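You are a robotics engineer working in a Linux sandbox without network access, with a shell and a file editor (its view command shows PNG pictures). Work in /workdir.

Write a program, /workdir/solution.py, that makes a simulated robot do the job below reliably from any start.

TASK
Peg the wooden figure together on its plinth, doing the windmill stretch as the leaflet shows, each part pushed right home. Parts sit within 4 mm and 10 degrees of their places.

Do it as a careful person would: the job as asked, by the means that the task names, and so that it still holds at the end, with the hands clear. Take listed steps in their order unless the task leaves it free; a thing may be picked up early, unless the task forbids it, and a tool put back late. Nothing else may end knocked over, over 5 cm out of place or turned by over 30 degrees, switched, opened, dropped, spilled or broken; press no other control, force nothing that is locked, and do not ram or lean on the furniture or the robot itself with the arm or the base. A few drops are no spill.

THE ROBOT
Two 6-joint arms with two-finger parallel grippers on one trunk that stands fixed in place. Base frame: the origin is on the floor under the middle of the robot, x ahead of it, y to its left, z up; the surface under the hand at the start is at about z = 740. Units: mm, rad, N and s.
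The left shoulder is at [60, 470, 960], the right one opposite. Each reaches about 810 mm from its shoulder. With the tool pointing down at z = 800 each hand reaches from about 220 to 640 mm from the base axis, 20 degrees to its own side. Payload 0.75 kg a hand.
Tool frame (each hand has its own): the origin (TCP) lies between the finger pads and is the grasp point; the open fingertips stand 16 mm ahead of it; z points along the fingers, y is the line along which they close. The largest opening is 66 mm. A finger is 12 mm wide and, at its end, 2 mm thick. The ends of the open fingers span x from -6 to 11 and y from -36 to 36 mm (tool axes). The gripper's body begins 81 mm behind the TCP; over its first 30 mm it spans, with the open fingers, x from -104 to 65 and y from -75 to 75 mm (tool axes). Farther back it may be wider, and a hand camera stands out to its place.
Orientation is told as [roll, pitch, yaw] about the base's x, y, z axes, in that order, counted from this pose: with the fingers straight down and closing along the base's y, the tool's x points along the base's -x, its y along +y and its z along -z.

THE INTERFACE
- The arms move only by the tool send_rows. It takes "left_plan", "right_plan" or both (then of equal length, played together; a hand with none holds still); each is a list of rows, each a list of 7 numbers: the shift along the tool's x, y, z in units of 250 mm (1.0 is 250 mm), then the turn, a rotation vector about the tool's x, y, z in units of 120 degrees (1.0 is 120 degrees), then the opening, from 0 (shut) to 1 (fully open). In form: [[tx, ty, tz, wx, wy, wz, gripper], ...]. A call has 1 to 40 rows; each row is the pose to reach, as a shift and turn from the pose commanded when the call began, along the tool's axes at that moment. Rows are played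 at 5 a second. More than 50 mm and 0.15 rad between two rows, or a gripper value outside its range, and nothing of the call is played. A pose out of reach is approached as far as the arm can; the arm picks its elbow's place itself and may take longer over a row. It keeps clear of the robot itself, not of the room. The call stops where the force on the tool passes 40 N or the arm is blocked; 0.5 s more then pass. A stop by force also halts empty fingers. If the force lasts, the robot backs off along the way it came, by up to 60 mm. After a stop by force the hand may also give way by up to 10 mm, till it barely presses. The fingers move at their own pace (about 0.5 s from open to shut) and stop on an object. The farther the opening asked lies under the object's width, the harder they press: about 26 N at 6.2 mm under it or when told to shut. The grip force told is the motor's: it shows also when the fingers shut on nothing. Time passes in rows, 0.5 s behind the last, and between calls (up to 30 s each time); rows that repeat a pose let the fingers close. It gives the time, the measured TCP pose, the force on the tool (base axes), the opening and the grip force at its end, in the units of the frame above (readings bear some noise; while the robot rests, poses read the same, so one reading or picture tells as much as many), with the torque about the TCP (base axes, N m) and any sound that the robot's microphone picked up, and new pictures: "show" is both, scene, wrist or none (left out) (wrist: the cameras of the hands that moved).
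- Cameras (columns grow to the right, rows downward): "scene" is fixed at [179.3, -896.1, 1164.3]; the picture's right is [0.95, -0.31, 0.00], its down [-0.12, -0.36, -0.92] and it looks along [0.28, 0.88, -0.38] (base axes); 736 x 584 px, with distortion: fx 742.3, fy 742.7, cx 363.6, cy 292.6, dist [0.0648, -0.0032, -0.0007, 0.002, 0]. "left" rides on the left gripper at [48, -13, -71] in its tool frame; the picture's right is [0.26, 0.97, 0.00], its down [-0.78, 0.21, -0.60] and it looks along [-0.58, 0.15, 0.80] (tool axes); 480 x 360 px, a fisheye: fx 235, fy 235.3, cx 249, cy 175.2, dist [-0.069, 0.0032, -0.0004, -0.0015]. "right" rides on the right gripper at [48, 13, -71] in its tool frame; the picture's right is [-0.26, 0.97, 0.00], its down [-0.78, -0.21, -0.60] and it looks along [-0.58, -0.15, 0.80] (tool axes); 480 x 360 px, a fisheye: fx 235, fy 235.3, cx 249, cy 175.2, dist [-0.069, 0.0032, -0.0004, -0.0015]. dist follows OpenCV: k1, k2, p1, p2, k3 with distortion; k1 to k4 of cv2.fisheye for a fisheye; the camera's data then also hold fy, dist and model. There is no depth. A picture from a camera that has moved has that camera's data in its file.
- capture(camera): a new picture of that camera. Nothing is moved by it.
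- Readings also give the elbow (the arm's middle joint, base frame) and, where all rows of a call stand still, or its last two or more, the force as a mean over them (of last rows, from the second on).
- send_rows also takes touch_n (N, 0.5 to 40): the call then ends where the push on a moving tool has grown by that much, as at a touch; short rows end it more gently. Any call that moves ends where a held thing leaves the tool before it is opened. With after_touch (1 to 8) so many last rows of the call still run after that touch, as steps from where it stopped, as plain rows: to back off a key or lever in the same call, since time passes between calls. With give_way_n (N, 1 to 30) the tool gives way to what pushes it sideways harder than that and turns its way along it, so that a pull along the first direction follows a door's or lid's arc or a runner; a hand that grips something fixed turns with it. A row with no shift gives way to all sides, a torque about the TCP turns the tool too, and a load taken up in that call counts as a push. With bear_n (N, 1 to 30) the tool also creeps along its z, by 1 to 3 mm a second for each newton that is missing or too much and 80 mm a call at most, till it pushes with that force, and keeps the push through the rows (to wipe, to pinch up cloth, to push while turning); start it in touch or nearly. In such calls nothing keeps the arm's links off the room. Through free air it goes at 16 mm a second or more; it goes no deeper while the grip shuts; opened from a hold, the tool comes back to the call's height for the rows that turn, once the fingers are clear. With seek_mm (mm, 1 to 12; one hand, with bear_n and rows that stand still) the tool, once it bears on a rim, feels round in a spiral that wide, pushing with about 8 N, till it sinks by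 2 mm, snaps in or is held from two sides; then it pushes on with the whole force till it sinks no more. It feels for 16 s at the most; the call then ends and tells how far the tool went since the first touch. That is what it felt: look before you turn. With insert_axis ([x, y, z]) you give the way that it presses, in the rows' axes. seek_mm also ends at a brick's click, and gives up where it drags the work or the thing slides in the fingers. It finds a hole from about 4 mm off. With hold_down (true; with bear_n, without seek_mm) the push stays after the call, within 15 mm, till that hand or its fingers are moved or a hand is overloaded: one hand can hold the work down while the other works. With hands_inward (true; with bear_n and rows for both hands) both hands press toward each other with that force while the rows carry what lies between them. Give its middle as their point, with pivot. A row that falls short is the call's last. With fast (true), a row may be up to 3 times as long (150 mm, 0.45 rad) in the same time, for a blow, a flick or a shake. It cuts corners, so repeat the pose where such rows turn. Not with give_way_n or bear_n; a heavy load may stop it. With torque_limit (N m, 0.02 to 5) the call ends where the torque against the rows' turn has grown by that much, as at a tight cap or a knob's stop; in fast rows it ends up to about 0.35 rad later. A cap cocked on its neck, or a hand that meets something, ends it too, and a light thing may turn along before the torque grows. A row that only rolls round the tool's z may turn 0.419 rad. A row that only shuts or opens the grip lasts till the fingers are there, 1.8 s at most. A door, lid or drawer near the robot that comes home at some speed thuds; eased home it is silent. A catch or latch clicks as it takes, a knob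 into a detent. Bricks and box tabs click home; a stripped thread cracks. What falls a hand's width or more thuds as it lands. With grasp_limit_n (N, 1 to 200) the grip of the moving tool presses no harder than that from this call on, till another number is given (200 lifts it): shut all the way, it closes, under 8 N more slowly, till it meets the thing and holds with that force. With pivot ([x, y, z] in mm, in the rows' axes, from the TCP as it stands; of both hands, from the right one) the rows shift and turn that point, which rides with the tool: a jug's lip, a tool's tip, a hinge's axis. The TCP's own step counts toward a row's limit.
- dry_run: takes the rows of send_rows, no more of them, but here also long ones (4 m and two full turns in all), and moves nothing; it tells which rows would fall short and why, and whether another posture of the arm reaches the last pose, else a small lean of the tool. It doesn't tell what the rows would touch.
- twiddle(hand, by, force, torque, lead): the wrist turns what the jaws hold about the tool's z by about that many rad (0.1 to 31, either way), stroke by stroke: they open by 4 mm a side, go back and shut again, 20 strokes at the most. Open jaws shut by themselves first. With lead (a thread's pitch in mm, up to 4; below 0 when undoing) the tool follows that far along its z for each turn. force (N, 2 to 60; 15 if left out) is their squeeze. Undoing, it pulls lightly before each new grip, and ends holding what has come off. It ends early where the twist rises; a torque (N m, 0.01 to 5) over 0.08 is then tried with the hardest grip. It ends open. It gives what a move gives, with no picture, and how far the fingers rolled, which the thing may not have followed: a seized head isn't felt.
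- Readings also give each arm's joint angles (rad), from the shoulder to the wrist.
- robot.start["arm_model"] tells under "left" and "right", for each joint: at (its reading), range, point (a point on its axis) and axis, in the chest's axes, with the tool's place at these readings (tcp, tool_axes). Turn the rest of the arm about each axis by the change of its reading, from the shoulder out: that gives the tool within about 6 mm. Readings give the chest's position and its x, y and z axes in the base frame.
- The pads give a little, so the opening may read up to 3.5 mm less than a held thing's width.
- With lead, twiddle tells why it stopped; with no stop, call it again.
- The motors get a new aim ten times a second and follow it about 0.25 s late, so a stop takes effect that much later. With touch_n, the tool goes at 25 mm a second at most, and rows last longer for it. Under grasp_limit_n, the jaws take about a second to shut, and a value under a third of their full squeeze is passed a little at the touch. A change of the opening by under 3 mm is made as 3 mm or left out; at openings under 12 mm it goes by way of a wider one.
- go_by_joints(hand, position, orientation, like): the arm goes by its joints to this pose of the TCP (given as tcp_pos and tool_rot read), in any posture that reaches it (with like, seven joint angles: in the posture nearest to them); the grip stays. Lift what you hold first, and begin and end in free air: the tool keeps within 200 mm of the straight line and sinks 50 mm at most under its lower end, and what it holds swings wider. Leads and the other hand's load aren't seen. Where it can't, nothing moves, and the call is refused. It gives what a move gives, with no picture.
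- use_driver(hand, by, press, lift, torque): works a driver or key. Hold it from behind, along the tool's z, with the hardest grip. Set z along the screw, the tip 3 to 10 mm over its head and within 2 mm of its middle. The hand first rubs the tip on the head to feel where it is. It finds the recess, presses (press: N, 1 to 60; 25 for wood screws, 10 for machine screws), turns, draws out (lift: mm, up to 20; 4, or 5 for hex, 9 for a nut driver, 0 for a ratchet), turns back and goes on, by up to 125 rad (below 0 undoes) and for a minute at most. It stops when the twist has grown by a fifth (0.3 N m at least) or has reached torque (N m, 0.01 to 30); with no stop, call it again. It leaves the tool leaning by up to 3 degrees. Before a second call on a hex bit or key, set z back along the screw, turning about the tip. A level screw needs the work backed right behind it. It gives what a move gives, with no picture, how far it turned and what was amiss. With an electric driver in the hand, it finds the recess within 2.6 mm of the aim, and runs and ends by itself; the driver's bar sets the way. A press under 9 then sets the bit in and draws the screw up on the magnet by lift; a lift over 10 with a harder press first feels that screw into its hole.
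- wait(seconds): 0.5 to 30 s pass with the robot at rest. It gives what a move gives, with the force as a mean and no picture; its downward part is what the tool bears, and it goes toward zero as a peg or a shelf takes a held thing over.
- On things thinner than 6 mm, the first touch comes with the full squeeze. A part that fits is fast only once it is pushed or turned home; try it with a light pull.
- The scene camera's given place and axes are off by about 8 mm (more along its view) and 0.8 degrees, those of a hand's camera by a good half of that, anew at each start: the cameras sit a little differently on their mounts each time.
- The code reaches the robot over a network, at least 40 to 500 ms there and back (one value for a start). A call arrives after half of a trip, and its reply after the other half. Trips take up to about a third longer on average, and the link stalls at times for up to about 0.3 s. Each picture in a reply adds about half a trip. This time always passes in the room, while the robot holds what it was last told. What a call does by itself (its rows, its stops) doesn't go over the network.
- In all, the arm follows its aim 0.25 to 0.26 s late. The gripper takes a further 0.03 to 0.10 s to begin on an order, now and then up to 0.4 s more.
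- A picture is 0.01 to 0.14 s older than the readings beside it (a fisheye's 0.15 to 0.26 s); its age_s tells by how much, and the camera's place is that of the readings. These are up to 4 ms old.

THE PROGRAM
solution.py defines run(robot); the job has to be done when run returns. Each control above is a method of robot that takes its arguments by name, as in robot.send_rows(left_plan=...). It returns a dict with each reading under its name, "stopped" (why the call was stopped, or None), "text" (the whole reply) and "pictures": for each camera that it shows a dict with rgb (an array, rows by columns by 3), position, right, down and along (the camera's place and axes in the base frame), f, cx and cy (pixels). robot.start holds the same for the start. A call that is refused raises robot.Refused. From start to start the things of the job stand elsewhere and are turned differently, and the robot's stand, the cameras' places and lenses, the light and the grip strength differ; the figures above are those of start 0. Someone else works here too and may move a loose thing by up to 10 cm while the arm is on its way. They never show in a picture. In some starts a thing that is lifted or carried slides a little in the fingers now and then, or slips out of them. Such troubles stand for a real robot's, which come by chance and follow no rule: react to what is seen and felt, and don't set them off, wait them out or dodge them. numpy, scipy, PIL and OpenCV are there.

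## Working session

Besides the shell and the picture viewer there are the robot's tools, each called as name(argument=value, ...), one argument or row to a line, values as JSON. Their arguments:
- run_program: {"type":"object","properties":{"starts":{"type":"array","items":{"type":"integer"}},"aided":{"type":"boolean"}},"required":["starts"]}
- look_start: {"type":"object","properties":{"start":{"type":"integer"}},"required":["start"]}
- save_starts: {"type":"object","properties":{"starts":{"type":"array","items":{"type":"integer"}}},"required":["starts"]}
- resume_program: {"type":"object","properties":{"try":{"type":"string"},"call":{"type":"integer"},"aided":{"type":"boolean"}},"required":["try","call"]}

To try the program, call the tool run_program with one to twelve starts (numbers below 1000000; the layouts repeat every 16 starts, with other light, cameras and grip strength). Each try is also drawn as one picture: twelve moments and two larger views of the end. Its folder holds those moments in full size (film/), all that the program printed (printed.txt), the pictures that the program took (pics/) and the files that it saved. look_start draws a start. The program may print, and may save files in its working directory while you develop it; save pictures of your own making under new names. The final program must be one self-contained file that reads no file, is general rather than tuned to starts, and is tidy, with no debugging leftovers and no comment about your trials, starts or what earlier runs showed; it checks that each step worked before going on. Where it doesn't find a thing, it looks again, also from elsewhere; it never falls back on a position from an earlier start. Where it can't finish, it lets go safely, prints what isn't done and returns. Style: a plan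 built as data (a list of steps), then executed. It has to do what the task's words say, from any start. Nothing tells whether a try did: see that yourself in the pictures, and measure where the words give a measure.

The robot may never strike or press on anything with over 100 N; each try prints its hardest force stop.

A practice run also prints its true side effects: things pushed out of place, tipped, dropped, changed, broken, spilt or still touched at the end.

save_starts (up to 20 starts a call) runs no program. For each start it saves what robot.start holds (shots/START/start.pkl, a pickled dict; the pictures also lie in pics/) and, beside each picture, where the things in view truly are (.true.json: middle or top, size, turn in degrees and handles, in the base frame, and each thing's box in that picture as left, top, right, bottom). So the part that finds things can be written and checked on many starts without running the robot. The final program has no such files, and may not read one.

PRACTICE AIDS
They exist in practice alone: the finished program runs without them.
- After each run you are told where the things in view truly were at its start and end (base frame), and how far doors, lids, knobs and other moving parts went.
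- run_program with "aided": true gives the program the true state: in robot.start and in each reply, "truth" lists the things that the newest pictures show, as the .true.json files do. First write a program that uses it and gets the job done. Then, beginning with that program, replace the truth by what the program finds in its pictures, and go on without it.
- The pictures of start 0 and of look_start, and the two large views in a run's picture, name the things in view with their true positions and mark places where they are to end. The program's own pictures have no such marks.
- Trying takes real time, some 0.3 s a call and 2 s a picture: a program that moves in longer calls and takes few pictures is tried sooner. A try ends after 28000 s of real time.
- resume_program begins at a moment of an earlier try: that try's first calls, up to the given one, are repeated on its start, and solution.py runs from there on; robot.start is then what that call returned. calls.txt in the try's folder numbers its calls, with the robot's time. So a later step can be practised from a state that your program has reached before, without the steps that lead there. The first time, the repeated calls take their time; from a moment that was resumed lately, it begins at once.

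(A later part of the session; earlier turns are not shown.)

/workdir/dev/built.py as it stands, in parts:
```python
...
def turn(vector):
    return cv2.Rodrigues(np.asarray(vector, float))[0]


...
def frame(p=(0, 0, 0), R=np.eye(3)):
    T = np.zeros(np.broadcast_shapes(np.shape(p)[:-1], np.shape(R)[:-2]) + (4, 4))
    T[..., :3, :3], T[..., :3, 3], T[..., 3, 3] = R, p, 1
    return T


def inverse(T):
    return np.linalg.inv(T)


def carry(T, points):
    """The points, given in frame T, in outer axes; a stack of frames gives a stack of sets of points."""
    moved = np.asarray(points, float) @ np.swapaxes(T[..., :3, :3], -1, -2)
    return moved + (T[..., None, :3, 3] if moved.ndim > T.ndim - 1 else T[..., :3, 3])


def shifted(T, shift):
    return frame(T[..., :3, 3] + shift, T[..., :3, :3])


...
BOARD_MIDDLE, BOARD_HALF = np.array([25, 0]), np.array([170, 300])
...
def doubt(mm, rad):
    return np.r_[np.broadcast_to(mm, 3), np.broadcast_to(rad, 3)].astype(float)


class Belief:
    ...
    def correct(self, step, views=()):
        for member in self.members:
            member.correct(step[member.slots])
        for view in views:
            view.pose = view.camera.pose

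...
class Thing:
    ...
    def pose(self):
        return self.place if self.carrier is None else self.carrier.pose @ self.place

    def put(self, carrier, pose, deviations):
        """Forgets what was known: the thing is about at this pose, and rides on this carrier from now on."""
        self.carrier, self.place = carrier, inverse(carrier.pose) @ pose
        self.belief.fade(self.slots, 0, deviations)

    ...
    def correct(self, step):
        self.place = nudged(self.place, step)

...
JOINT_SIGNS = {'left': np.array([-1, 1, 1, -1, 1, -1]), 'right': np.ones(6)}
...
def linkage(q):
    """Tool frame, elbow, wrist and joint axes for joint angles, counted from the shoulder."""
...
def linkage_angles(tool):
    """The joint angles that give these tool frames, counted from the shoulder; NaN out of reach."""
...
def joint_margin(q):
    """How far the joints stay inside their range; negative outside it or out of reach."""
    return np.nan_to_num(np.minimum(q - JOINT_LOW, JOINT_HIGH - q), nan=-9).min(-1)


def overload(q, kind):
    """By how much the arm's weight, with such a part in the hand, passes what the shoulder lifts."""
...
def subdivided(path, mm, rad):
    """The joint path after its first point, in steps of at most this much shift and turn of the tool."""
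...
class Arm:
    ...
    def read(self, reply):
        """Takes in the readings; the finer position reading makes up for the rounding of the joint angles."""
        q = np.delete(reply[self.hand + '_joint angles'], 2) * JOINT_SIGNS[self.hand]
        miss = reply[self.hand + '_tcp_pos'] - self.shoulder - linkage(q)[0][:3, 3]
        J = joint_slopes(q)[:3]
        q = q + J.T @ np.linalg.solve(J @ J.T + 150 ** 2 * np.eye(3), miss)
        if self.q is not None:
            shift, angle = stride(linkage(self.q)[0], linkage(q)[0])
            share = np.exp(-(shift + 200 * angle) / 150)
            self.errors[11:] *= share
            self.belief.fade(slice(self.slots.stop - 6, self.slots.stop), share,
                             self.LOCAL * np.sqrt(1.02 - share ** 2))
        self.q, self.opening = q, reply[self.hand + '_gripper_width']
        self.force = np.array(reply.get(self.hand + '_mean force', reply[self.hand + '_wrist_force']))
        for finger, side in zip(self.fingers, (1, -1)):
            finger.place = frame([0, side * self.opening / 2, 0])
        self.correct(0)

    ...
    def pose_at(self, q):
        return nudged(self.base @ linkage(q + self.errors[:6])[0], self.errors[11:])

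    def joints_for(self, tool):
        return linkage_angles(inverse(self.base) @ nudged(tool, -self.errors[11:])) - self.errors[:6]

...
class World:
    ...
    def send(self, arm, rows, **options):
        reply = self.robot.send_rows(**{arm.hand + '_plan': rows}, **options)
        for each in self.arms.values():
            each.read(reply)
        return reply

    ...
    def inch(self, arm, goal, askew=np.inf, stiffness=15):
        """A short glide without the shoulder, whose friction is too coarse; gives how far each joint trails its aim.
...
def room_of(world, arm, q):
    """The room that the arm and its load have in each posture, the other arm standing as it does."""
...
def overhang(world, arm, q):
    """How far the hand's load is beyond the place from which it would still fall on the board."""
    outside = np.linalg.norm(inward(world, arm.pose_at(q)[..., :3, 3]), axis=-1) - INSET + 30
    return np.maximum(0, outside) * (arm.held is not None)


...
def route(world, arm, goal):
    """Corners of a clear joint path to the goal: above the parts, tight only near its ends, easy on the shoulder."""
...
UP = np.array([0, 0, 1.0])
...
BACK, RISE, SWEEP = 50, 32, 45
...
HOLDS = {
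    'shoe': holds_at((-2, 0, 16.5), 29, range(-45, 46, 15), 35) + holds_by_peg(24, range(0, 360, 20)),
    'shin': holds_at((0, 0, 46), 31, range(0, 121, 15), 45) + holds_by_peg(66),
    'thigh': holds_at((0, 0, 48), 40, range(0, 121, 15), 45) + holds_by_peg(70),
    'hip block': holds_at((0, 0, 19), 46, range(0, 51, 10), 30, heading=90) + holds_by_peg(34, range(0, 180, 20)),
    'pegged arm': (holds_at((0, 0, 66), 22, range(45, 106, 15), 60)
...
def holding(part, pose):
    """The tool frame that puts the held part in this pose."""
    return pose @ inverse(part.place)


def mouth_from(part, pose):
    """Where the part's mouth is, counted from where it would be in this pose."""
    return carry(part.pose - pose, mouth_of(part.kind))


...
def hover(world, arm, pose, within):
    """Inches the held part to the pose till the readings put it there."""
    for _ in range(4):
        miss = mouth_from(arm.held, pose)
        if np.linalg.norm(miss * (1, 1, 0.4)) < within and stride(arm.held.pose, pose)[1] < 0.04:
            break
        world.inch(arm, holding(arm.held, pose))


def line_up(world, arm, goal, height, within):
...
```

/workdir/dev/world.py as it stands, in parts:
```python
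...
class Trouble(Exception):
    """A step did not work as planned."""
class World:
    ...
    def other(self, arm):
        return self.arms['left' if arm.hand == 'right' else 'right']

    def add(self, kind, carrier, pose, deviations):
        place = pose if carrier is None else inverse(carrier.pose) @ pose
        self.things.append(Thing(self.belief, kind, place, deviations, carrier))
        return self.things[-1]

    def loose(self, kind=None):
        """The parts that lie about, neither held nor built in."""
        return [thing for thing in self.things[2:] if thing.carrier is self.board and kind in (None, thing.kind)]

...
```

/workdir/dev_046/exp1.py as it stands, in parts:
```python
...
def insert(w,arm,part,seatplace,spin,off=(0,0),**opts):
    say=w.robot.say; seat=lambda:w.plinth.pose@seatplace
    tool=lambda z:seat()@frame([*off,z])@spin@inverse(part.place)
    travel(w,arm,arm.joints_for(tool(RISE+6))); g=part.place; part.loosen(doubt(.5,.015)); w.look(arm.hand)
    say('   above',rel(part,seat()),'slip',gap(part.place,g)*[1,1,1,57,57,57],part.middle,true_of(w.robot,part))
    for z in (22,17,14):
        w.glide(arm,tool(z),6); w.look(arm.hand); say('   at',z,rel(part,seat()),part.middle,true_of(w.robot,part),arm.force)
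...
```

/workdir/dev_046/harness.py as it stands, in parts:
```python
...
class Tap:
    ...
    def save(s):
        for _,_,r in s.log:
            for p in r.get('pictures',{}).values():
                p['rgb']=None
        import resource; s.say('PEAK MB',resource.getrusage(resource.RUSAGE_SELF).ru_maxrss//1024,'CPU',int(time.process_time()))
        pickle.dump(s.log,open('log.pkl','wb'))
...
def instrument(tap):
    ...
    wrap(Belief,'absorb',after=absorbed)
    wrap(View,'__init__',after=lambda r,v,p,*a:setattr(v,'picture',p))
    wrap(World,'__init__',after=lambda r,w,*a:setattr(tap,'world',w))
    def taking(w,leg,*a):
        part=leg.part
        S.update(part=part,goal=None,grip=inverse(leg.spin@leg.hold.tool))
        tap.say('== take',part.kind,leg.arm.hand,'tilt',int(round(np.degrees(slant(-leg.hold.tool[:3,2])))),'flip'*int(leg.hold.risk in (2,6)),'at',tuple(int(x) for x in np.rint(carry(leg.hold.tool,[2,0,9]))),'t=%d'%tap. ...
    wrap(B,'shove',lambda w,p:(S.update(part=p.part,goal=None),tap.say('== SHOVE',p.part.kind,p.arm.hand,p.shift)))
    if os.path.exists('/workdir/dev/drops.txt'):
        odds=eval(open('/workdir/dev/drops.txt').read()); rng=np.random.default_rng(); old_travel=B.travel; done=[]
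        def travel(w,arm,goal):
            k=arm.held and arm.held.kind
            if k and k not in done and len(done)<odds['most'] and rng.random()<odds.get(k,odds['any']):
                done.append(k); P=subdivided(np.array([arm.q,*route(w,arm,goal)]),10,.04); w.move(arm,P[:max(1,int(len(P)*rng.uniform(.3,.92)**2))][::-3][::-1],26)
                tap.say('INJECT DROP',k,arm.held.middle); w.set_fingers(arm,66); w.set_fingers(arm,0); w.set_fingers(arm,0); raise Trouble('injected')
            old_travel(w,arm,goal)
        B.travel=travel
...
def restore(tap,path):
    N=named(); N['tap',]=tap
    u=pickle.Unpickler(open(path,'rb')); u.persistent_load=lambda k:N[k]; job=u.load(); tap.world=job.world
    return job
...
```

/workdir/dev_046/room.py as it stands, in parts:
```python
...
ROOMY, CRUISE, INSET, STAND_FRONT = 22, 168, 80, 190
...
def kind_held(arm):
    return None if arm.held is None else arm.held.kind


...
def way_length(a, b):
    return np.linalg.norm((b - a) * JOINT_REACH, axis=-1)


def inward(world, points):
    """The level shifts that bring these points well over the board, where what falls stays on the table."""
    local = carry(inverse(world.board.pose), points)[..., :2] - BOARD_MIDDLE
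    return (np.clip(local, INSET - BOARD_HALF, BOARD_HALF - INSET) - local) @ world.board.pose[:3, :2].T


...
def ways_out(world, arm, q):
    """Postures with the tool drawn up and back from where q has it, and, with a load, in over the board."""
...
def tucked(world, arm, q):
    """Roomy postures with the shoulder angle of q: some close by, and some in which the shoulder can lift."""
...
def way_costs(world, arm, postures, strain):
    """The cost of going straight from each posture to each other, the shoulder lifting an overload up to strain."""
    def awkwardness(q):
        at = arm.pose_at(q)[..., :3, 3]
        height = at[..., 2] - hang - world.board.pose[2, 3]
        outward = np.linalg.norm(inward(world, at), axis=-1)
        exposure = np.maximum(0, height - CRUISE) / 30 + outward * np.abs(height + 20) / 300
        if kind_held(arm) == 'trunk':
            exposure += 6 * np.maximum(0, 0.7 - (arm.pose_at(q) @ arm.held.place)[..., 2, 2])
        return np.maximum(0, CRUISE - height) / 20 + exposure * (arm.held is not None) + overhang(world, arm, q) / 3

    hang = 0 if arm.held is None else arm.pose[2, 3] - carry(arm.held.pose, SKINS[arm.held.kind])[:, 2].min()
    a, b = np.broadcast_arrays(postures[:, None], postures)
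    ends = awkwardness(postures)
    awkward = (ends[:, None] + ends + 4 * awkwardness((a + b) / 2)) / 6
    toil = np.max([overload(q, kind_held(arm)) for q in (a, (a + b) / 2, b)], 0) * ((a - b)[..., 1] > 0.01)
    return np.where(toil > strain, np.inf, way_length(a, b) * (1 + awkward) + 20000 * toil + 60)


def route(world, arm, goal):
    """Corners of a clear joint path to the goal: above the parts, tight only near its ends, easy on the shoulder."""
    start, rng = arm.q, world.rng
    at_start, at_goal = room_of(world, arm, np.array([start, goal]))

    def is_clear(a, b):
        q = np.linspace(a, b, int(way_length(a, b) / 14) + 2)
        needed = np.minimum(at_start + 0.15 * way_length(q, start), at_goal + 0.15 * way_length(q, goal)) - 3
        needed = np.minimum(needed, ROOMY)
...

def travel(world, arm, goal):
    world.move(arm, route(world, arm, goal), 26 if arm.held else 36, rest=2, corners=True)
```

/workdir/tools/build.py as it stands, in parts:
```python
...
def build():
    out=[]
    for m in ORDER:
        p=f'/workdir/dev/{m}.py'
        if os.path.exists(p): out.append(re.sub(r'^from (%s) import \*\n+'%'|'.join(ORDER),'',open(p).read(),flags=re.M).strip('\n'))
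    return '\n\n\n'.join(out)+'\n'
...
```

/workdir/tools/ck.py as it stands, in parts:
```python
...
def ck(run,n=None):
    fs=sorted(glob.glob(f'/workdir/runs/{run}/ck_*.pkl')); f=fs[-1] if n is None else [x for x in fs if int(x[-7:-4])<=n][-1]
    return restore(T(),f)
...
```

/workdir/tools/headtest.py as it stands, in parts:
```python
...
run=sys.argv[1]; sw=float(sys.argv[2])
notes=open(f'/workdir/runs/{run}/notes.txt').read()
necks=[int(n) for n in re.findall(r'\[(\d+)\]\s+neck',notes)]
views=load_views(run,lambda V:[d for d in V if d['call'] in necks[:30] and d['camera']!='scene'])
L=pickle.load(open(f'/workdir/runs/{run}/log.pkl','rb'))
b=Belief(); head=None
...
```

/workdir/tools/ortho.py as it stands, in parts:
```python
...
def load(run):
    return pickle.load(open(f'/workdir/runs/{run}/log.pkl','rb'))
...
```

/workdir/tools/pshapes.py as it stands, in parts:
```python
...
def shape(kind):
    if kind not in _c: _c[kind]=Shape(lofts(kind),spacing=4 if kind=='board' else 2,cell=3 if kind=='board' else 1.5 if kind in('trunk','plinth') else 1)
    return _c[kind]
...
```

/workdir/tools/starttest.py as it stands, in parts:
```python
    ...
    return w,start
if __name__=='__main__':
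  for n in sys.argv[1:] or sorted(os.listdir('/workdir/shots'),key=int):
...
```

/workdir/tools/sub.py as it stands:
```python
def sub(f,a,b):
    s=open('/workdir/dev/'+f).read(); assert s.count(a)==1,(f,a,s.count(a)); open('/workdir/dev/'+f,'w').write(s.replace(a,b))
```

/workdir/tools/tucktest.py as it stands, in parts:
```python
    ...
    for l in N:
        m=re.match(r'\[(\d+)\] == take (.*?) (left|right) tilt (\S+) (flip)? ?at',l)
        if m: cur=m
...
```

```bash
cd /workdir && cat > tools/overhang.py <<'EOF'
"""overhang.py RUNS: replans the carries of logged runs' first legs; prints how far outward they swing."""
import sys,glob,re; sys.path[:0]=['/workdir/dev']
from harness import *
import built as B
class T: pass
def cases(d):
    L=pickle.load(open(d+'/log.pkl','rb')); N=open(d+'/notes.txt').read().split('\n'); cks=sorted(glob.glob(d+'/ck_*.pkl'))
    for i,l in enumerate(N):
        m=re.match(r'\[(\d+)\] == take (.*?) (left|right) ',l)
        if m: cur=m
        if l.endswith(' - bring') and 'look' in N[i-1] and 'grip[' in N[i-1] and 'inch' in N[i-2]:
            n=int(l[1:l.index(']')]); h=cur[3]; k=n+1
            if k>=len(L) or L[k][0]!='send_rows': continue
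            e=k
            while e+1<len(L) and L[e+1][0]=='send_rows': e+=1
            Q=lambda r:np.delete(r[h+'_joint angles'],2)*JOINT_SIGNS[h]
            prev=[x[2] for x in L[:k] if h+'_joint angles' in x[2]][-1]
            T0=linkage(Q(prev))[0]; P=[]
            for c in range(k,e+1):
                if h+'_plan' not in L[c][1]: break
                P+=[T0@frame(np.array(r[:3])*250,turn(np.array(r[3:6])*np.radians(120))) for r in L[c][1][h+'_plan']]; T0=P[-1]
            ck=[c for c in cks if int(c[-7:-4])<=int(cur[1])][-1]
            yield dict(run=d,call=n,kind=cur[2],hand=h,q0=Q(prev),q1=linkage_angles(P[-1]),P=np.array(P),ck=ck,complete=not L[e][2]['stopped'] or e==k)
if __name__=='__main__':
    out=[]
    for d in sys.argv[1:]:
        for c in cases(d):
            w=restore(T(),c['ck']).world; a=w.arms[c['hand']]
            P=np.r_[[a.pose_at(c['q0'])],a.pose_at(linkage_angles(c['P']))][:,:3,3]
            loc=carry(inverse(w.board.pose),P); edge=(BOARD_HALF-np.abs(loc[:,:2]-BOARD_MIDDLE)).min(1)
            c['edge']=edge; out.append(c)
            if edge.min()<25: print(d[-13:],c['call'],c['kind'],c['hand'],'start %.0f end %.0f min %.0f'%(edge[0],edge[-1],edge.min()),'rows<25: %d of %d'%((edge<25).sum(),len(edge)),'z at min %.0f'%loc[edge.argmin(),2])
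    pickle.dump(out,open('/tmp/carries.pkl','wb'))
    e=np.concatenate([c['edge'] for c in out]); print(len(out),'carries',[(t,round((e<t).mean(),3)) for t in (0,25,50,80)])
EOF
python3 tools/overhang.py runs/053_* runs/046_* 2>&1 | tail -70
```

```text
053_start2024 100 shoe right start 2 end 148 min 2 rows<25: 2 of 48 z at min 55
053_start2024 187 shin right start 21 end 141 min 21 rows<25: 1 of 33 z at min 72
053_start2024 285 thigh right start 11 end 140 min 11 rows<25: 1 of 41 z at min 81
053_start2024 536 head right start 133 end 5 min 5 rows<25: 9 of 57 z at min 209
053_start2028 45 shoe right start 5 end 62 min 4 rows<25: 5 of 63 z at min 104
053_start2028 304 shin left start -2 end 35 min -2 rows<25: 2 of 24 z at min 76
053_start2028 378 thigh right start 5 end 142 min 5 rows<25: 4 of 42 z at min 85
053_start2028 427 thigh left start 17 end 14 min 14 rows<25: 8 of 33 z at min 126
053_start2028 462 thigh right start 19 end 142 min 19 rows<25: 1 of 27 z at min 80
053_start2028 791 head left start 3 end 8 min -33 rows<25: 24 of 24 z at min 255
053_start2041 53 shoe right start 8 end 145 min 8 rows<25: 2 of 25 z at min 49
053_start2041 163 shin right start 15 end 144 min 15 rows<25: 1 of 40 z at min 81
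053_start2041 209 shin left start 62 end 17 min 17 rows<25: 4 of 32 z at min 108
053_start2041 248 shin right start 19 end 143 min 19 rows<25: 1 of 20 z at min 80
053_start2041 293 thigh left start 5 end 143 min 5 rows<25: 2 of 25 z at min 79
053_start2041 750 head right start 20 end 7 min -18 rows<25: 16 of 66 z at min 106
/046_start145 38 shoe right start -24 end 143 min -24 rows<25: 4 of 32 z at min 49
/046_start145 237 thigh right start 8 end 143 min 8 rows<25: 3 of 33 z at min 81
/046_start145 276 thigh right start 15 end 91 min 15 rows<25: 2 of 53 z at min 118
/046_start145 676 head right start 14 end 8 min 8 rows<25: 13 of 67 z at min 202
/046_start146 48 shoe right start 14 end 142 min 14 rows<25: 1 of 34 z at min 56
/046_start146 183 shin left start 15 end 77 min 15 rows<25: 1 of 19 z at min 84
/046_start146 261 thigh right start 9 end 139 min 9 rows<25: 1 of 25 z at min 85
/046_start146 303 thigh right start 5 end 142 min 5 rows<25: 2 of 55 z at min 84
/046_start146 539 head right start 57 end 6 min 6 rows<25: 9 of 51 z at min 208
/046_start147 142 shoe right start -15 end 154 min -15 rows<25: 3 of 74 z at min 43
/046_start147 241 shin right start 23 end 143 min 23 rows<25: 1 of 32 z at min 70
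/046_start147 289 thigh right start 22 end 139 min 22 rows<25: 1 of 25 z at min 75
/046_start147 343 thigh left start 33 end 22 min 22 rows<25: 4 of 10 z at min 90
/046_start147 382 thigh right start 22 end 141 min 22 rows<25: 1 of 27 z at min 83
/046_start147 588 trunk right start 62 end 115 min 23 rows<25: 2 of 31 z at min 129
/046_start147 696 head right start 92 end 5 min 5 rows<25: 12 of 50 z at min 206
/046_start148 86 shoe right start -2 end 148 min -2 rows<25: 3 of 31 z at min 51
/046_start148 221 thigh right start 7 end 141 min 7 rows<25: 2 of 25 z at min 85
/046_start148 566 wristband arm right start 48 end -7 min -7 rows<25: 6 of 49 z at min 377
/046_start148 632 head right start 118 end 4 min 4 rows<25: 10 of 42 z at min 207
/046_start150 102 shoe left start 53 end 46 min 22 rows<25: 2 of 49 z at min 114
/046_start150 188 shin right start 8 end 142 min 8 rows<25: 1 of 21 z at min 78
/046_start150 263 thigh right start 4 end 138 min 4 rows<25: 2 of 26 z at min 85
/046_start150 305 thigh left start 2 end 58 min 2 rows<25: 2 of 28 z at min 78
/046_start150 556 trunk right start 65 end 119 min -22 rows<25: 7 of 47 z at min 275
/046_start150 648 head right start 4 end 5 min 4 rows<25: 11 of 38 z at min 62
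/046_start151 156 shoe left start -0 end 95 min -0 rows<25: 5 of 22 z at min 78
/046_start151 766 head right start 32 end 4 min 4 rows<25: 11 of 57 z at min 204
/046_start152 73 shoe right start 3 end 147 min 3 rows<25: 2 of 46 z at min 54
/046_start152 166 shin right start 19 end 143 min 19 rows<25: 1 of 49 z at min 78
/046_start152 277 thigh right start 11 end 140 min 11 rows<25: 2 of 43 z at min 81
/046_start152 433 trunk right start 122 end 121 min 14 rows<25: 2 of 39 z at min 166
/046_start152 518 head right start 132 end 6 min 6 rows<25: 8 of 49 z at min 209
/046_start154 120 shoe right start -5 end 145 min -5 rows<25: 4 of 39 z at min 51
/046_start154 175 shin right start 3 end 144 min 3 rows<25: 1 of 26 z at min 82
/046_start154 301 thigh left start 19 end 139 min 19 rows<25: 4 of 25 z at min 79
/046_start154 339 thigh right start 22 end 143 min 22 rows<25: 1 of 53 z at min 86
/046_start154 384 hip block right start 73 end 139 min -22 rows<25: 16 of 54 z at min 378
/046_start154 524 trunk right start 52 end 119 min -7 rows<25: 20 of 53 z at min 138
/046_start154 615 head left start 100 end 6 min 6 rows<25: 8 of 36 z at min 201
/046_start157 39 shoe right start 13 end -90 min -90 rows<25: 16 of 58 z at min 245
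/046_start157 60 shoe right start 11 end 106 min 11 rows<25: 4 of 46 z at min 77
/046_start157 352 shin left start -8 end 21 min -11 rows<25: 13 of 35 z at min 150
/046_start157 391 shin right start 25 end 141 min 25 rows<25: 1 of 22 z at min 83
/046_start157 457 thigh right start 23 end 139 min 23 rows<25: 1 of 60 z at min 84
/046_start157 495 thigh right start -14 end 139 min -14 rows<25: 3 of 51 z at min 70
/046_start157 537 hip block right start 24 end 140 min 24 rows<25: 1 of 25 z at min 50
/046_start157 731 head right start 6 end 6 min 6 rows<25: 9 of 46 z at min 65
/046_start159 41 shoe right start 18 end 146 min 18 rows<25: 1 of 66 z at min 51
/046_start159 103 shoe right start 24 end 145 min 24 rows<25: 1 of 33 z at min 41
/046_start159 141 shin right start 16 end 143 min 16 rows<25: 1 of 21 z at min 81
/046_start159 275 thigh left start 7 end 46 min -67 rows<25: 19 of 30 z at min 160
/046_start159 562 head right start 33 end 5 min -24 rows<25: 10 of 46 z at min 248
271 carries [(0, np.float64(0.019)), (25, np.float64(0.056)), (50, np.float64(0.115)), (80, np.float64(0.26))]
```

```bash
cd /workdir && grep -B4 -A1 "PUSH False" runs/053_start2028/notes.txt | cut -c1-190 | head -60
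```

```text
[103]    LOWER [6] -> 8.2 [0.5 0.5] F [-2.3 -1.9  5.6] shoe mid[498.1 -36.4 792.7] rel[ 0.5  0.5  8.2 -0.  -0.2  0.8] grip[-0.5 -0.4 -0.2  0.2 -0.2  0.1]
[104]    inch [ 1.4  0.4  4.7  1.1 -0.1  1.1] dq [ -4.6  -4.7  12.9 -10.9 -22.6  16. ] ov0.0
[104]    LOWER (3, 0, -1.5) -> 7.8 [1.5 0.8] F [-0.4 -0.3  2.7] shoe mid[499.  -36.4 792.1] rel[ 1.5  0.8  7.8 -0.1 -1.1  1.1] grip[-0.5 -0.4 -0.2  0.2 -0.2  0.1]
[107]    look 44/68 7/31 shoe mid[498.1 -36.3 792.9] rel[ 0.5  0.7  8.4  0.2 -0.6  0.7] grip[-0.6 -0.3 -1.7  1.2 -0.  -0.4] true [502 -42 793] yaw1 tilt0 foot775 
[107]    PUSH False
[108]    inch [-0.2 -0.4 -0.8 -0.3  0.2 -0.3] dq [  0.9   0.5  -6.   10.1  10.7 -10. ] ov0.0
--
[194]    LOWER [6] -> 8.2 [ 0.8 -0.2] F [-5.4 -2.6  8.2] shoe mid[ 499.3 -103.2  792.8] rel[ 0.8 -0.2  8.2  0.7 -0.6  0.7] grip[-1.  -0.9 -1.1  2.3 -0.5 -0.8]
[195]    inch [ 1.8 -0.8  4.6  2.   0.6  1.6] dq [-10.2  -7.2  20.6 -39.  -40.3  38. ] ov0.0
[195]    LOWER (3, 0, -1.5) -> 7.5 [ 1.6 -0. ] F [ 0.2 -0.9  2.8] shoe mid[ 500.1 -103.7  792.1] rel[ 1.6 -0.1  7.5  0.6 -2.   1.7] grip[-1.  -0.9 -1.1  2.3 -0.5 -0.8]
[198]    look 43/69 8/15 shoe mid[ 498.4 -104.4  791.4] rel[-0.4 -0.8  6.6  1.8 -2.2  1.7] grip[-1.1 -0.7 -2.8  2.5  0.1 -0.6] true [ 501 -110  791] yaw2 tilt4 foot772 
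[198]    PUSH False
[199]    inch [ 0.1  1.2  1.3 -0.8 -0.9 -1.1] dq [ 11.9  -0.1 -12.6   3.1  38.2   3. ] ov0.0
--
[209]    LOWER [6] -> 8.7 [ 1.  -0.5] F [-3.8 -3.9  5.7] shoe mid[ 499.  -103.   793.3] rel[ 0.5 -0.3  8.7  0.7 -0.1  0.6] grip[-1.1 -0.7 -3.   2.4  0.2 -0.6]
[210]    inch [ 1.9 -0.5  5.4  1.3  0.9  1.4] dq [ -9.2  -6.7  15.3 -22.9 -35.2  23. ] ov0.0
[210]    LOWER (3, 0, -1.5) -> 8.4 [1.6 0. ] F [-1.9 -0.5  2.5] shoe mid[ 499.7 -103.   793. ] rel[ 1.1  0.2  8.4  0.9 -1.3  1.4] grip[-1.1 -0.7 -3.   2.4  0.2 -0.6]
[213]    look 44/69 9/16 shoe mid[ 498.8 -103.8  793. ] rel[-0.2 -0.4  8.1  2.1 -1.9  1.7] grip[-0.8 -0.5 -4.   1.9  1.  -0.4] true [ 502 -109  793] yaw2 tilt3 foot774 
[213]    PUSH False
[214]    inch [ 0.6 -0.2  1.6 -0.8 -0.6 -0.7] dq [ 6.5 -0.5 -9.6  7.2 28.8 -7. ] ov0.0
--
[550]    LOWER (3, 0, -1.5) -> 7.3 [0.7 2.5] F [ 1.7 -1.5  1.9] hip block mid[512.4 -66.7 956.7] rel[ 0.7  2.5  7.3 -0.6 -0.9 -0.3] grip[ 1.   1.  -0.5 -0.6  0.8  0.7]
[553]    look 27/52 6/33 hip block mid[511.2 -66.4 955.9] rel[-0.3  2.3  6.5 -1.   0.6  0.5] grip[ 1.6  1.4 -0.4 -0.9  2.2 -0.1] true [515 -70 956] yaw179 tilt7 foot926 
[553]    REFIT 0.49
[553]    look 25/44 16/30 hip block mid[511.6 -65.2 955.7] rel[-0.2  0.8  6.4 -0.3  7.3  0.2] grip[ 2.8  1.3 -1.3 -1.3  8.8  0.5] true [515 -70 956] yaw179 tilt7 foot926 
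[553]    PUSH False
[554]    inch [0.  1.1 4.1 0.4 0.2 0.3] dq [ -1.2  -0.4 -22.3   1.8  21.8   9. ] ov0.0
--
[570]    inch [ 1.4  0.3  3.9  0.8 -1.  -1.2] dq [  0.1  -2.8  15.   13.9 -19.5 -14. ] ov0.0
[570]    LOWER (3, 0, -1.5) -> 6.9 [1.9 0.7] F [ 0.8 -0.5  3. ] hip block mid[513.5 -69.3 956.4] rel[ 1.9 -0.1  6.9 -1.  -0.8 -1.2] grip[ 2.5  1.1 -1.2 -1.3  9.1  0.4]
[573]    look 24/48 7/37 hip block mid[512.8 -71.1 956. ] rel[ 1.  -1.6  6.5 -0.3 -2.1 -1.7] grip[ 2.8  1.4 -1.2 -1.5  7.5  1.4] true [517 -76 957] yaw178 tilt8 foot926 
[573]    REFIT 0.39
[573]    PUSH False
[574]    inch [1.5 0.4 1.9 0.4 0.1 0. ] dq [ -2.6   0.3 -15.7   0.1  12.3   9. ] ov0.0
```

```bash
cd /workdir && cp /tmp/carries.pkl tools/carries.pkl && cat > tools/routetest.py <<'EOF'
"""routetest.py TAG [part]: replans logged carries; risk of losing the load, length, toil, time."""
import sys,time; sys.path[:0]=['/workdir/dev']
from harness import *
class T: pass
C=pickle.load(open('/workdir/tools/carries.pkl','rb'))
def setup(c):
    w=restore(T(),c['ck']).world; a=w.arms[c['hand']]; o=w.other(a)
    if o.parked is not None: o.q=o.parked; o.correct(0)
    a.q=c['q0']; a.correct(0)
    parts=w.loose(c['kind'])
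    if not parts: return None
    p=min(parts,key=lambda p:np.linalg.norm(p.middle-a.pose[:3,3]))
    if np.linalg.norm(p.middle-a.pose[:3,3])>90: return None
    p.put(a,shifted(p.pose,RISE*UP),doubt(1,.01)); a.held=p
    a.opening=min(64.7,HOLDS[c['kind']][0].width)
    return w,a
def judge(w,a,path):
    Q=subdivided(np.array([a.q,*path]),8,0.03); P=a.pose_at(Q)@a.held.place
    m=carry(inverse(w.board.pose),carry(P,a.held.shape.centre)); d=np.abs(m[:,:2]-BOARD_MIDDLE)-BOARD_HALF
    edge=-np.maximum(d[:,0]*(m[:,0]<0)-300*(m[:,0]>=0),d[:,1]-15)
    loss=1/(1+np.exp(np.clip((edge+15)/(8+0.1*m[:,2]),-30,30)))
    toil=(overload(Q[1:],a.held.kind)*(np.diff(Q[:,1])<-0.002)).max()
    return loss.sum(),len(Q),toil,edge.min()
if __name__=='__main__':
    out=[]; k=int(sys.argv[2]) if len(sys.argv)>2 else None
    for i,c in enumerate(C):
        if (k is not None and i%2!=k) or not c['complete'] or c['edge'].min()>60: continue
        s=setup(c)
        if s is None: continue
        w,a=s; t=time.process_time()
        try: path=route(w,a,c['q1'])
        except Trouble: print(i,'no way'); continue
        out.append((i,*judge(w,a,path),time.process_time()-t,len(path)))
    np.save(f'/tmp/rt_{sys.argv[1]}_{k}.npy',out)
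EOF
cat > tools/rt.sh <<'EOF'
cd /workdir; export OMP_NUM_THREADS=1 OPENBLAS_NUM_THREADS=1; python3 tools/build.py >/dev/null
python3 tools/routetest.py $1 0 & python3 tools/routetest.py $1 1; wait
python3 - <<E
import numpy as np,pickle
C=pickle.load(open('tools/carries.pkl','rb'))
r=np.r_[np.load('/tmp/rt_$1_0.npy'),np.load('/tmp/rt_$1_1.npy')]
print(len(r),'loss %.1f len %.1f toil %.3f (max %.2f) time %.2f (max %.1f) corners %.1f'%(r[:,1].sum(),r[:,2].mean(),r[:,3].mean(),r[:,3].max(),r[:,5].mean(),r[:,5].max(),r[:,6].mean()))
print(' | '.join('%d %s %.0f e%.0f t%.2f'%(x[0],C[int(x[0])]['kind'],x[1],x[4],x[3]) for x in r[np.argsort(-r[:,1])[:12]]))
E
EOF
time bash tools/rt.sh base
```

```text
122 no way
186 no way
191 loss 773.3 len 98.1 toil 0.006 (max 0.18) time 0.75 (max 20.2) corners 3.7
43 shoe 101 e-388 t0.00 | 28 head 50 e-80 t0.00 | 113 head 39 e-38 t0.00 | 70 head 36 e4 t0.00 | 66 trunk 35 e-250 t0.03 | 240 trunk 30 e-43 t0.18 | 143 head 23 e-33 t0.00 | 41 head 23 e-25 t0.00 | 198 trunk 22 e-25 t0.05 | 169 head 17 e2 t0.00 | 217 head 17 e-33 t0.00 | 128 head 16 e-17 t0.00
real	1m30.654s
user	2m27.477s
sys	0m1.050s
```

```bash
cd /workdir && cat > tools/routeshow.py <<'EOF'
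import sys; sys.path[:0]=['/workdir/tools']
from routetest import *
np.set_printoptions(precision=2)
for i in map(int,sys.argv[1:]):
    c=C[i]; w,a=setup(c); print(i,c['run'][-13:],c['call'],c['kind'],c['hand'],'rooms',room_of(w,a,np.array([a.q,c['q1']])).round(),'real min edge %.0f'%c['edge'].min())
    try: path=route(w,a,c['q1'])
    except Trouble: path=[c['q1']]; print('  NO WAY')
    for q in [a.q,*path]: print('   ',q,carry(inverse(w.board.pose),a.pose_at(q)[:3,3]).round(),'ov %.2f'%overload(q,c['kind']))
    print('   ',judge(w,a,path))
EOF
python3 tools/routeshow.py 43 28 113 66 240 122 186
```

```text
43 /053_start163 97 shoe right rooms [26. 27.] real min edge -385
    [ 0.89  0.92  1.21  0.8   0.45 -1.2 ] [-81. 191.  49.] ov 0.00
    [ 0.87  0.86  1.14  0.64  0.56 -1.03] [-65. 191.  99.] ov 0.00
    [ 0.87  0.74  1.05  0.47  0.73 -0.82] [-65. 191. 189.] ov 0.00
    [ 1.24  0.39  1.4  -0.08  1.43  2.61] [-298.   69.  205.] ov 0.00
    [ 1.76  0.32  1.51 -0.04  1.39  3.12] [-530.   69.  205.] ov 0.00
    (np.float64(100.89142339650351), 152, np.float64(0.0), np.float64(-387.8720850135469))
28 053_start1068 725 head right rooms [17. 27.] real min edge -77
    [ 0.96  0.52  1.72  0.13  0.68 -0.27] [-141.   11.   62.] ov 0.00
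    [ 1.24  0.4   1.77 -0.19  0.29 -0.34] [-224.  126.  144.] ov 0.00
    [ 0.95  0.12  2.21 -0.99  1.08  0.81] [ -99. -214.  162.] ov 0.00
    [ 0.79 -0.28  1.44 -0.68  1.29  0.06] [ -65. -220.  528.] ov 0.00
    [ 1.09 -0.61  1.68 -0.83  1.55  0.19] [-175. -273.  528.] ov 0.00
    (np.float64(50.05354365720572), 145, np.float64(0.0), np.float64(-79.81152169971938))
113 053_start2028 791 head left rooms [14. 22.] real min edge -33
    [-1.02  0.77  1.33 -0.55  0.65  1.07] [-142.   13.   56.] ov 0.00
    [-1.44  0.53  1.31  0.95  1.02  0.98] [-176.   10.  234.] ov 0.00
    [-1.37  0.63  1.25  0.97  0.95  0.99] [-137.   -1.  204.] ov 0.00
    (np.float64(39.12972602256283), 64, np.float64(0.0), np.float64(-37.76065027990472))
66 053_start2017 445 trunk left rooms [20. 27.] real min edge -278
    [-0.87  1.02  0.96  1.06  0.87 -1.61] [ 69. 174.  87.] ov 1.03
    [-0.93  1.02  0.98  1.18  1.03 -1.56] [ 47. 175. 100.] ov 0.83
    [-0.99  1.02  1.04  1.02  1.48 -1.47] [-22. 248.  85.] ov 0.00
    [-1.01  0.62  1.16  0.95  1.09 -1.49] [-21. 166. 244.] ov 0.00
    [-1.01  0.6   0.84  0.83  1.29 -1.19] [-21. 166. 349.] ov 0.00
    [-0.51  0.75  0.93 -0.75  1.61 -0.25] [-65. 220. 208.] ov 0.00
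    [-0.51  0.81  1.05 -0.75  1.47 -0.13] [-65. 220. 138.] ov 0.00
    [-0.21  0.51  1.7  -0.68  1.36  0.3 ] [-107.  399.  113.] ov 0.00
    [ 0.23  0.4   1.9  -0.46  1.45  0.64] [-150.  578.  113.] ov 0.00
    (np.float64(35.160191578757626), 179, np.float64(0.026451265687857273), np.float64(-250.13823060983805))
240 /046_start154 524 trunk right rooms [19.  7.] real min edge -7
    [ 1.09  1.    0.77 -0.02  0.97  0.02] [-93. 185.  80.] ov 1.20
    [ 1.07  1.    0.59 -0.    1.15 -0.01] [-79. 185. 130.] ov 1.31
    [ 0.96  1.    0.58  0.45  2.05 -0.17] [-181.   51.  162.] ov 0.12
    [0.89 1.   0.58 0.31 2.05 0.52] [-131.   19.  153.] ov 0.12
    [ 1.09  0.69  0.85 -0.01  1.21  0.02] [-115.  148.  232.] ov 0.08
    [ 1.08  0.33  1.35 -0.92  1.13  1.31] [-26.  -1. 328.] ov 0.00
    [ 1.08  0.41  1.55 -1.05  0.98  1.59] [-26.  -1. 233.] ov 0.00
    (np.float64(30.410858270059336), 166, np.float64(0.17762325791983358), np.float64(-42.74210103322099))
122 053_start2041 475 hip block right rooms [27. nan] real min edge nan
  NO WAY
    [0.48 0.73 1.44 0.11 1.5  0.13] [ -62. -196.   55.] ov 0.00
    [1.11  nan  nan  nan  nan  nan] [nan nan nan] ov nan
numpy/linalg/_linalg.py:2431: RuntimeWarning: invalid value encountered in det
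  r = _umath_linalg.det(a, signature=signature)
Traceback (most recent call last):
  File "/workdir/tools/routeshow.py", line 9, in <module>
    print('   ',judge(w,a,path))
                ~~~~~^^^^^^^^^^
  File "/workdir/tools/routetest.py", line 18, in judge
    Q=subdivided(np.array([a.q,*path]),8,0.03); P=a.pose_at(Q)@a.held.place
  File "/workdir/dev/built.py", line 770, in subdivided
    shift, angle = 6 * np.max([stride(*pair) for pair in zip(tools[:-1], tools[1:])], 0)
                               ~~~~~~^^^^^^^
  File "/workdir/dev/built.py", line 761, in stride
    step = gap(b, a)
  File "/workdir/dev/built.py", line 85, in gap
    return np.r_[T[:3, 3] - S[:3, 3], turn_of(T[:3, :3] @ S[:3, :3].T)]
                                      ~~~~~~~^^^^^^^^^^^^^^^^^^^^^^^^^
  File "/workdir/dev/built.py", line 34, in turn_of
    return Rotation.from_matrix(R[:3, :3]).as_rotvec()
           ~~~~~~~~~~~~~~~~~~~~^^^^^^^^^^^
  File "scipy/spatial/transform/_rotation.pyx", line 1159, in scipy.spatial.transform._rotation.Rotation.from_matrix
numpy.linalg.LinAlgError: SVD did not converge
```

```bash
cd /workdir && python3 - <<'EOF'
s=open('tools/overhang.py').read()
s=s.replace("while e+1<len(L) and L[e+1][0]=='send_rows': e+=1","while e+1<len(L) and L[e+1][0]=='send_rows' and not L[e][2]['stopped'] and len(L[e][1].get(h+'_plan',[]))==40: e+=1")
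s=s.replace("complete=not L[e][2]['stopped'] or e==k","complete=len(L[e][1].get(h+'_plan',[]))<40 or not L[e][2]['stopped']")
s=s.replace("'/tmp/carries.pkl'","'/workdir/tools/carries.pkl'")
open('tools/overhang.py','w').write(s)
EOF
python3 tools/overhang.py runs/053_* runs/046_* | tail -1; bash tools/rt.sh base
```

```text
271 carries [(0, np.float64(0.011)), (25, np.float64(0.048)), (50, np.float64(0.106)), (80, np.float64(0.249))]
189 loss 681.5 len 96.8 toil 0.006 (max 0.18) time 0.78 (max 20.2) corners 3.6
43 shoe 101 e-388 t0.00 | 113 head 39 e-38 t0.00 | 70 head 36 e4 t0.00 | 240 trunk 30 e-43 t0.18 | 143 head 23 e-33 t0.00 | 41 head 23 e-25 t0.00 | 198 trunk 22 e-25 t0.05 | 169 head 17 e2 t0.00 | 217 head 17 e-33 t0.00 | 128 head 16 e-17 t0.00 | 96 head 16 e-15 t0.00 | 243 shoe 16 e-107 t0.00Traceback (most recent call last):
  File "/workdir/tools/routetest.py", line 33, in <module>
    out.append((i,*judge(w,a,path),time.process_time()-t,len(path)))
                   ~~~~~^^^^^^^^^^
  File "/workdir/tools/routetest.py", line 22, in judge
    toil=(overload(Q[1:],a.held.kind)*(np.diff(Q[:,1])<-0.002)).max()
    return umr_maximum(a, axis, None, out, keepdims, initial, where)
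ValueError: zero-size array to reduction operation maximum which has no identity
```

```bash
cd /workdir && python3 - <<'EOF'
s=open('tools/routetest.py').read()
s=s.replace("or c['edge'].min()>60: continue","or c['edge'].min()>60 or not c['edge'][-1]>-20 or len(c['edge'])<6: continue")
open('tools/routetest.py','w').write(s)
EOF
bash tools/rt.sh base; python3 - <<'EOF'
import sys; sys.path.insert(0,'/workdir/tools')
from sub import sub
sub('room.py','''    ends = awkwardness(postures)
    awkward = (ends[:, None] + ends + 4 * awkwardness((a + b) / 2)) / 6
''','''    ends, between = awkwardness(postures), awkwardness(0.72 * a + 0.28 * b)
    awkward = (ends[:, None] + ends + 5 * (between + between.T)) / 12
''')
EOF
bash tools/rt.sh lob
```

```text
186 loss 560.4 len 95.9 toil 0.006 (max 0.18) time 0.75 (max 20.1) corners 3.6
113 head 39 e-38 t0.00 | 70 head 36 e4 t0.00 | 240 trunk 30 e-43 t0.18 | 143 head 23 e-33 t0.00 | 41 head 23 e-25 t0.00 | 198 trunk 22 e-25 t0.05 | 169 head 17 e2 t0.00 | 217 head 17 e-33 t0.00 | 128 head 16 e-17 t0.00 | 96 head 16 e-15 t0.00 | 28 head 15 e-4 t0.00 | 85 head 14 e-33 t0.00
186 loss 542.2 len 95.9 toil 0.008 (max 0.22) time 0.79 (max 21.2) corners 3.7
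113 head 39 e-38 t0.00 | 70 head 36 e4 t0.00 | 240 trunk 30 e-43 t0.18 | 143 head 23 e-33 t0.00 | 198 trunk 22 e-25 t0.05 | 41 head 21 e-25 t0.00 | 169 head 17 e2 t0.00 | 96 head 16 e-15 t0.00 | 217 head 16 e-33 t0.00 | 28 head 15 e-4 t0.00 | 85 head 15 e-33 t0.00 | 257 head 13 e8 t0.00
```

```bash
cd /workdir && python3 - <<'EOF'
import sys; sys.path.insert(0,'/workdir/tools')
from sub import sub
s=open('dev/room.py').read()
a=s.index('def route(world, arm, goal):'); b=s.index('def travel(')
new='''def drawn_in(world, arm, path):
    """Postures beside those of the path in which the load overhangs, with the load farther in over the board."""
    q = subdivided(path, 15, 0.1)
    q = q[overhang(world, arm, q) > 5]
    if not len(q):
        return []
    tools = arm.pose_at(q[world.rng.integers(len(q), size=120)])
    shares, jitters = world.rng.uniform(0, 1, (120, 1)), world.rng.normal(0, 25, (120, 3))
    near = arm.joints_for(shifted(tools, shares * (inward(world, tools[:, :3, 3]) + jitters)))
    near = near[joint_margin(near) > -0.05]
    return near[room_of(world, arm, near) > 12][:40] if len(near) else []


def route(world, arm, goal):
    """Corners of a clear joint path to the goal: above the parts, tight only near its ends, easy on the shoulder."""
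    start, rng = arm.q, world.rng
    at_start, at_goal = room_of(world, arm, np.array([start, goal]))
    nodes, clear, blocked = [start, goal, *ways_out(world, arm, start), *ways_out(world, arm, goal)], set(), set()

    def is_clear(a, b):
        q = np.linspace(a, b, int(way_length(a, b) / 14) + 2)
        needed = np.minimum(at_start + 0.15 * way_length(q, start), at_goal + 0.15 * way_length(q, goal)) - 3
        needed = np.minimum(needed, ROOMY)
        return all((room_of(world, arm, q[i::3]) >= needed[i::3]).all() for i in range(min(3, len(q))))

    def search(strain, tries):
        postures = np.array(nodes)
        costs = way_costs(world, arm, postures, strain)
        for _ in range(tries):
            for pair in blocked:
                costs[pair] = costs[pair[::-1]] = np.inf
            far, before = dijkstra(costs.T, indices=1, return_predecessors=True)
            if np.isinf(far[0]):
                break
            order = [0]
            while order[-1] != 1:
                order.append(before[order[-1]])
            for pair in zip(order[:-1], order[1:]):
                if pair not in clear and not is_clear(*postures[list(pair)]):
                    blocked.add(pair)
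                    break
                clear.add(pair)
            else:
                return list(postures[order])
        return []

    for extra, strain in ((0, 0.2), (20, 0.2), (20, 0.25), (40, 0.4), (80, 0.6), (100, np.inf)):
        for end in (start, goal):
            if overload(end, kind_held(arm)) > 0:
                nodes.extend(tucked(world, arm, end))
        if extra:
            centres = np.linspace(start, goal, 5)[rng.integers(5, size=extra * 2)] - (0, 0.35, 0, 0, 0, 0)
            fresh = np.clip(rng.normal(centres, (0.3, 0.35, 0.4, 0.4, 0.4, 0.4)), JOINT_LOW, JOINT_HIGH)
            nodes.extend(fresh[room_of(world, arm, fresh) > ROOMY][:extra])
        path = search(strain, 100 + 6 * extra)
        if path:
            break
    else:
        raise Trouble(f'there is no clear way for the {arm.hand} arm')
    for _ in range(3):
        safer = drawn_in(world, arm, path)
        if len(safer):
            nodes.extend(safer)
            path = search(strain, 150) or path
    return np.array(path[1:])


'''
open('dev/room.py','w').write(s[:a]+new+s[b:])
EOF
bash tools/rt.sh pol
```

```text
186 loss 498.6 len 95.9 toil 0.009 (max 0.22) time 1.72 (max 26.2) corners 3.8
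70 head 36 e4 t0.00 | 240 trunk 30 e-43 t0.18 | 143 head 23 e-33 t0.00 | 113 head 21 e-11 t0.00 | 169 head 17 e2 t0.00 | 96 head 16 e-15 t0.00 | 198 trunk 16 e-25 t0.02 | 217 head 16 e-33 t0.00 | 28 head 15 e-4 t0.00 | 85 head 15 e-33 t0.00 | 257 head 13 e8 t0.00 | 242 head 12 e-38 t0.00
```

```bash
cd /workdir && python3 tools/routeshow.py 70 143 217 96 242
```

```text
70 053_start2017 667 head right rooms [27. 20.] real min edge 7
    [ 0.73  0.56  1.75 -0.38  1.23  2.53] [-131. -155.   61.] ov 0.00
    [ 0.96  0.02  2.34 -1.18  0.99  1.32] [-143. -178.  178.] ov 0.00
    [ 1.12  0.19  1.96 -1.09  0.82 -1.19] [-138.   -1.  203.] ov 0.00
    (np.float64(36.43437532466292), 150, np.float64(0.0), np.float64(4.275402743101381))
143 /046_start145 676 head right rooms [27. 20.] real min edge 8
    [ 0.74  0.55  1.77 -0.4   1.21  2.52] [-131. -157.   60.] ov 0.00
    [ 0.83  0.15  1.75 -0.9   1.31  1.37] [ -69. -154.  276.] ov 0.00
    [ 0.94 -0.01  1.69 -1.24  1.06 -0.23] [-52. -83. 415.] ov 0.00
    [ 1.21  0.09  1.97 -1.    0.93 -1.24] [-175.   -4.  235.] ov 0.00
    [ 1.11  0.19  1.95 -1.07  0.82 -1.2 ] [-137.   -1.  202.] ov 0.00
    (np.float64(23.44045585935536), 158, np.float64(0.0), np.float64(-33.35283597876139))
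217 /046_start151 766 head right rooms [27. 18.] real min edge 4
    [ 0.63  0.43  1.96 -0.43  1.17  2.5 ] [-105. -268.   65.] ov 0.00
    [ 0.62  0.27  1.78 -0.24  0.83  1.85] [ -12. -151.  159.] ov 0.00
    [ 0.84  0.14  2.05 -0.69  0.97  0.79] [ -85. -188.  157.] ov 0.00
    [ 0.82  0.03  1.84 -1.61  1.35 -1.4 ] [   9. -230.  415.] ov 0.00
    [ 1.36  0.15  1.91 -1.06  1.03 -1.  ] [-179.   -7.  235.] ov 0.00
    [ 1.27  0.25  1.89 -1.13  0.92 -0.96] [-141.    0.  204.] ov 0.00
    (np.float64(15.583386859989929), 223, np.float64(0.0), np.float64(-32.56495506585077))
96 053_start2024 536 head right rooms [27. 20.] real min edge 5
    [ 0.17  0.75  1.38  0.52  1.2  -2.  ] [  62. -126.   61.] ov 0.00
    [ 0.17  0.6   1.3   0.48  1.39 -1.87] [  62. -126.  156.] ov 0.00
    [ 0.63 -0.31  1.93 -1.08  0.4  -1.45] [ -7. -87. 459.] ov 0.00
    [ 1.01 -0.22  2.42 -1.    1.31 -1.13] [-160. -200.  215.] ov 0.00
    [ 1.19 -0.01  2.19 -1.16  0.87 -1.19] [-140.   -2.  209.] ov 0.00
    (np.float64(16.48243180203648), 150, np.float64(0.0), np.float64(-14.918400720654915))
242 /046_start154 615 head left rooms [27. 23.] real min edge 6
    [-0.71  0.66  1.57 -0.65  0.68  1.4 ] [-45. 144.  58.] ov 0.00
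    [-0.71  0.49  1.5  -0.52  0.87  1.21] [-45. 144. 153.] ov 0.00
    [-1.04  0.27  1.32  0.62  0.76  1.12] [-34.  92. 360.] ov 0.00
    [-1.44  0.53  1.36  1.03  1.01  0.92] [-178.   14.  230.] ov 0.00
    [-1.37  0.63  1.29  1.05  0.93  0.93] [-139.    2.  201.] ov 0.00
    (np.float64(12.36934178829218), 94, np.float64(0.0), np.float64(-37.88256359997564))
```

```bash
cd /workdir && python3 - <<'EOF'
import sys; sys.path.insert(0,'/workdir/tools')
from sub import sub
sub('handle.py','''    """Inches the held part to the pose till the readings put it there."""''','''    """Inches the held part to the pose till the readings put it there, without bearing down on what stops it."""''')
sub('handle.py','''            break
        world.inch(arm, holding(arm.held, pose))
''','''            break
        lead = world.inch(arm, holding(arm.held, pose))
        if mouth_from(arm.held, pose)[2] > 4:
            arm.slack = lead
''')
EOF
python3 tools/build.py; awk 'length>120' dev/built.py
```

```text
2587 lines
```

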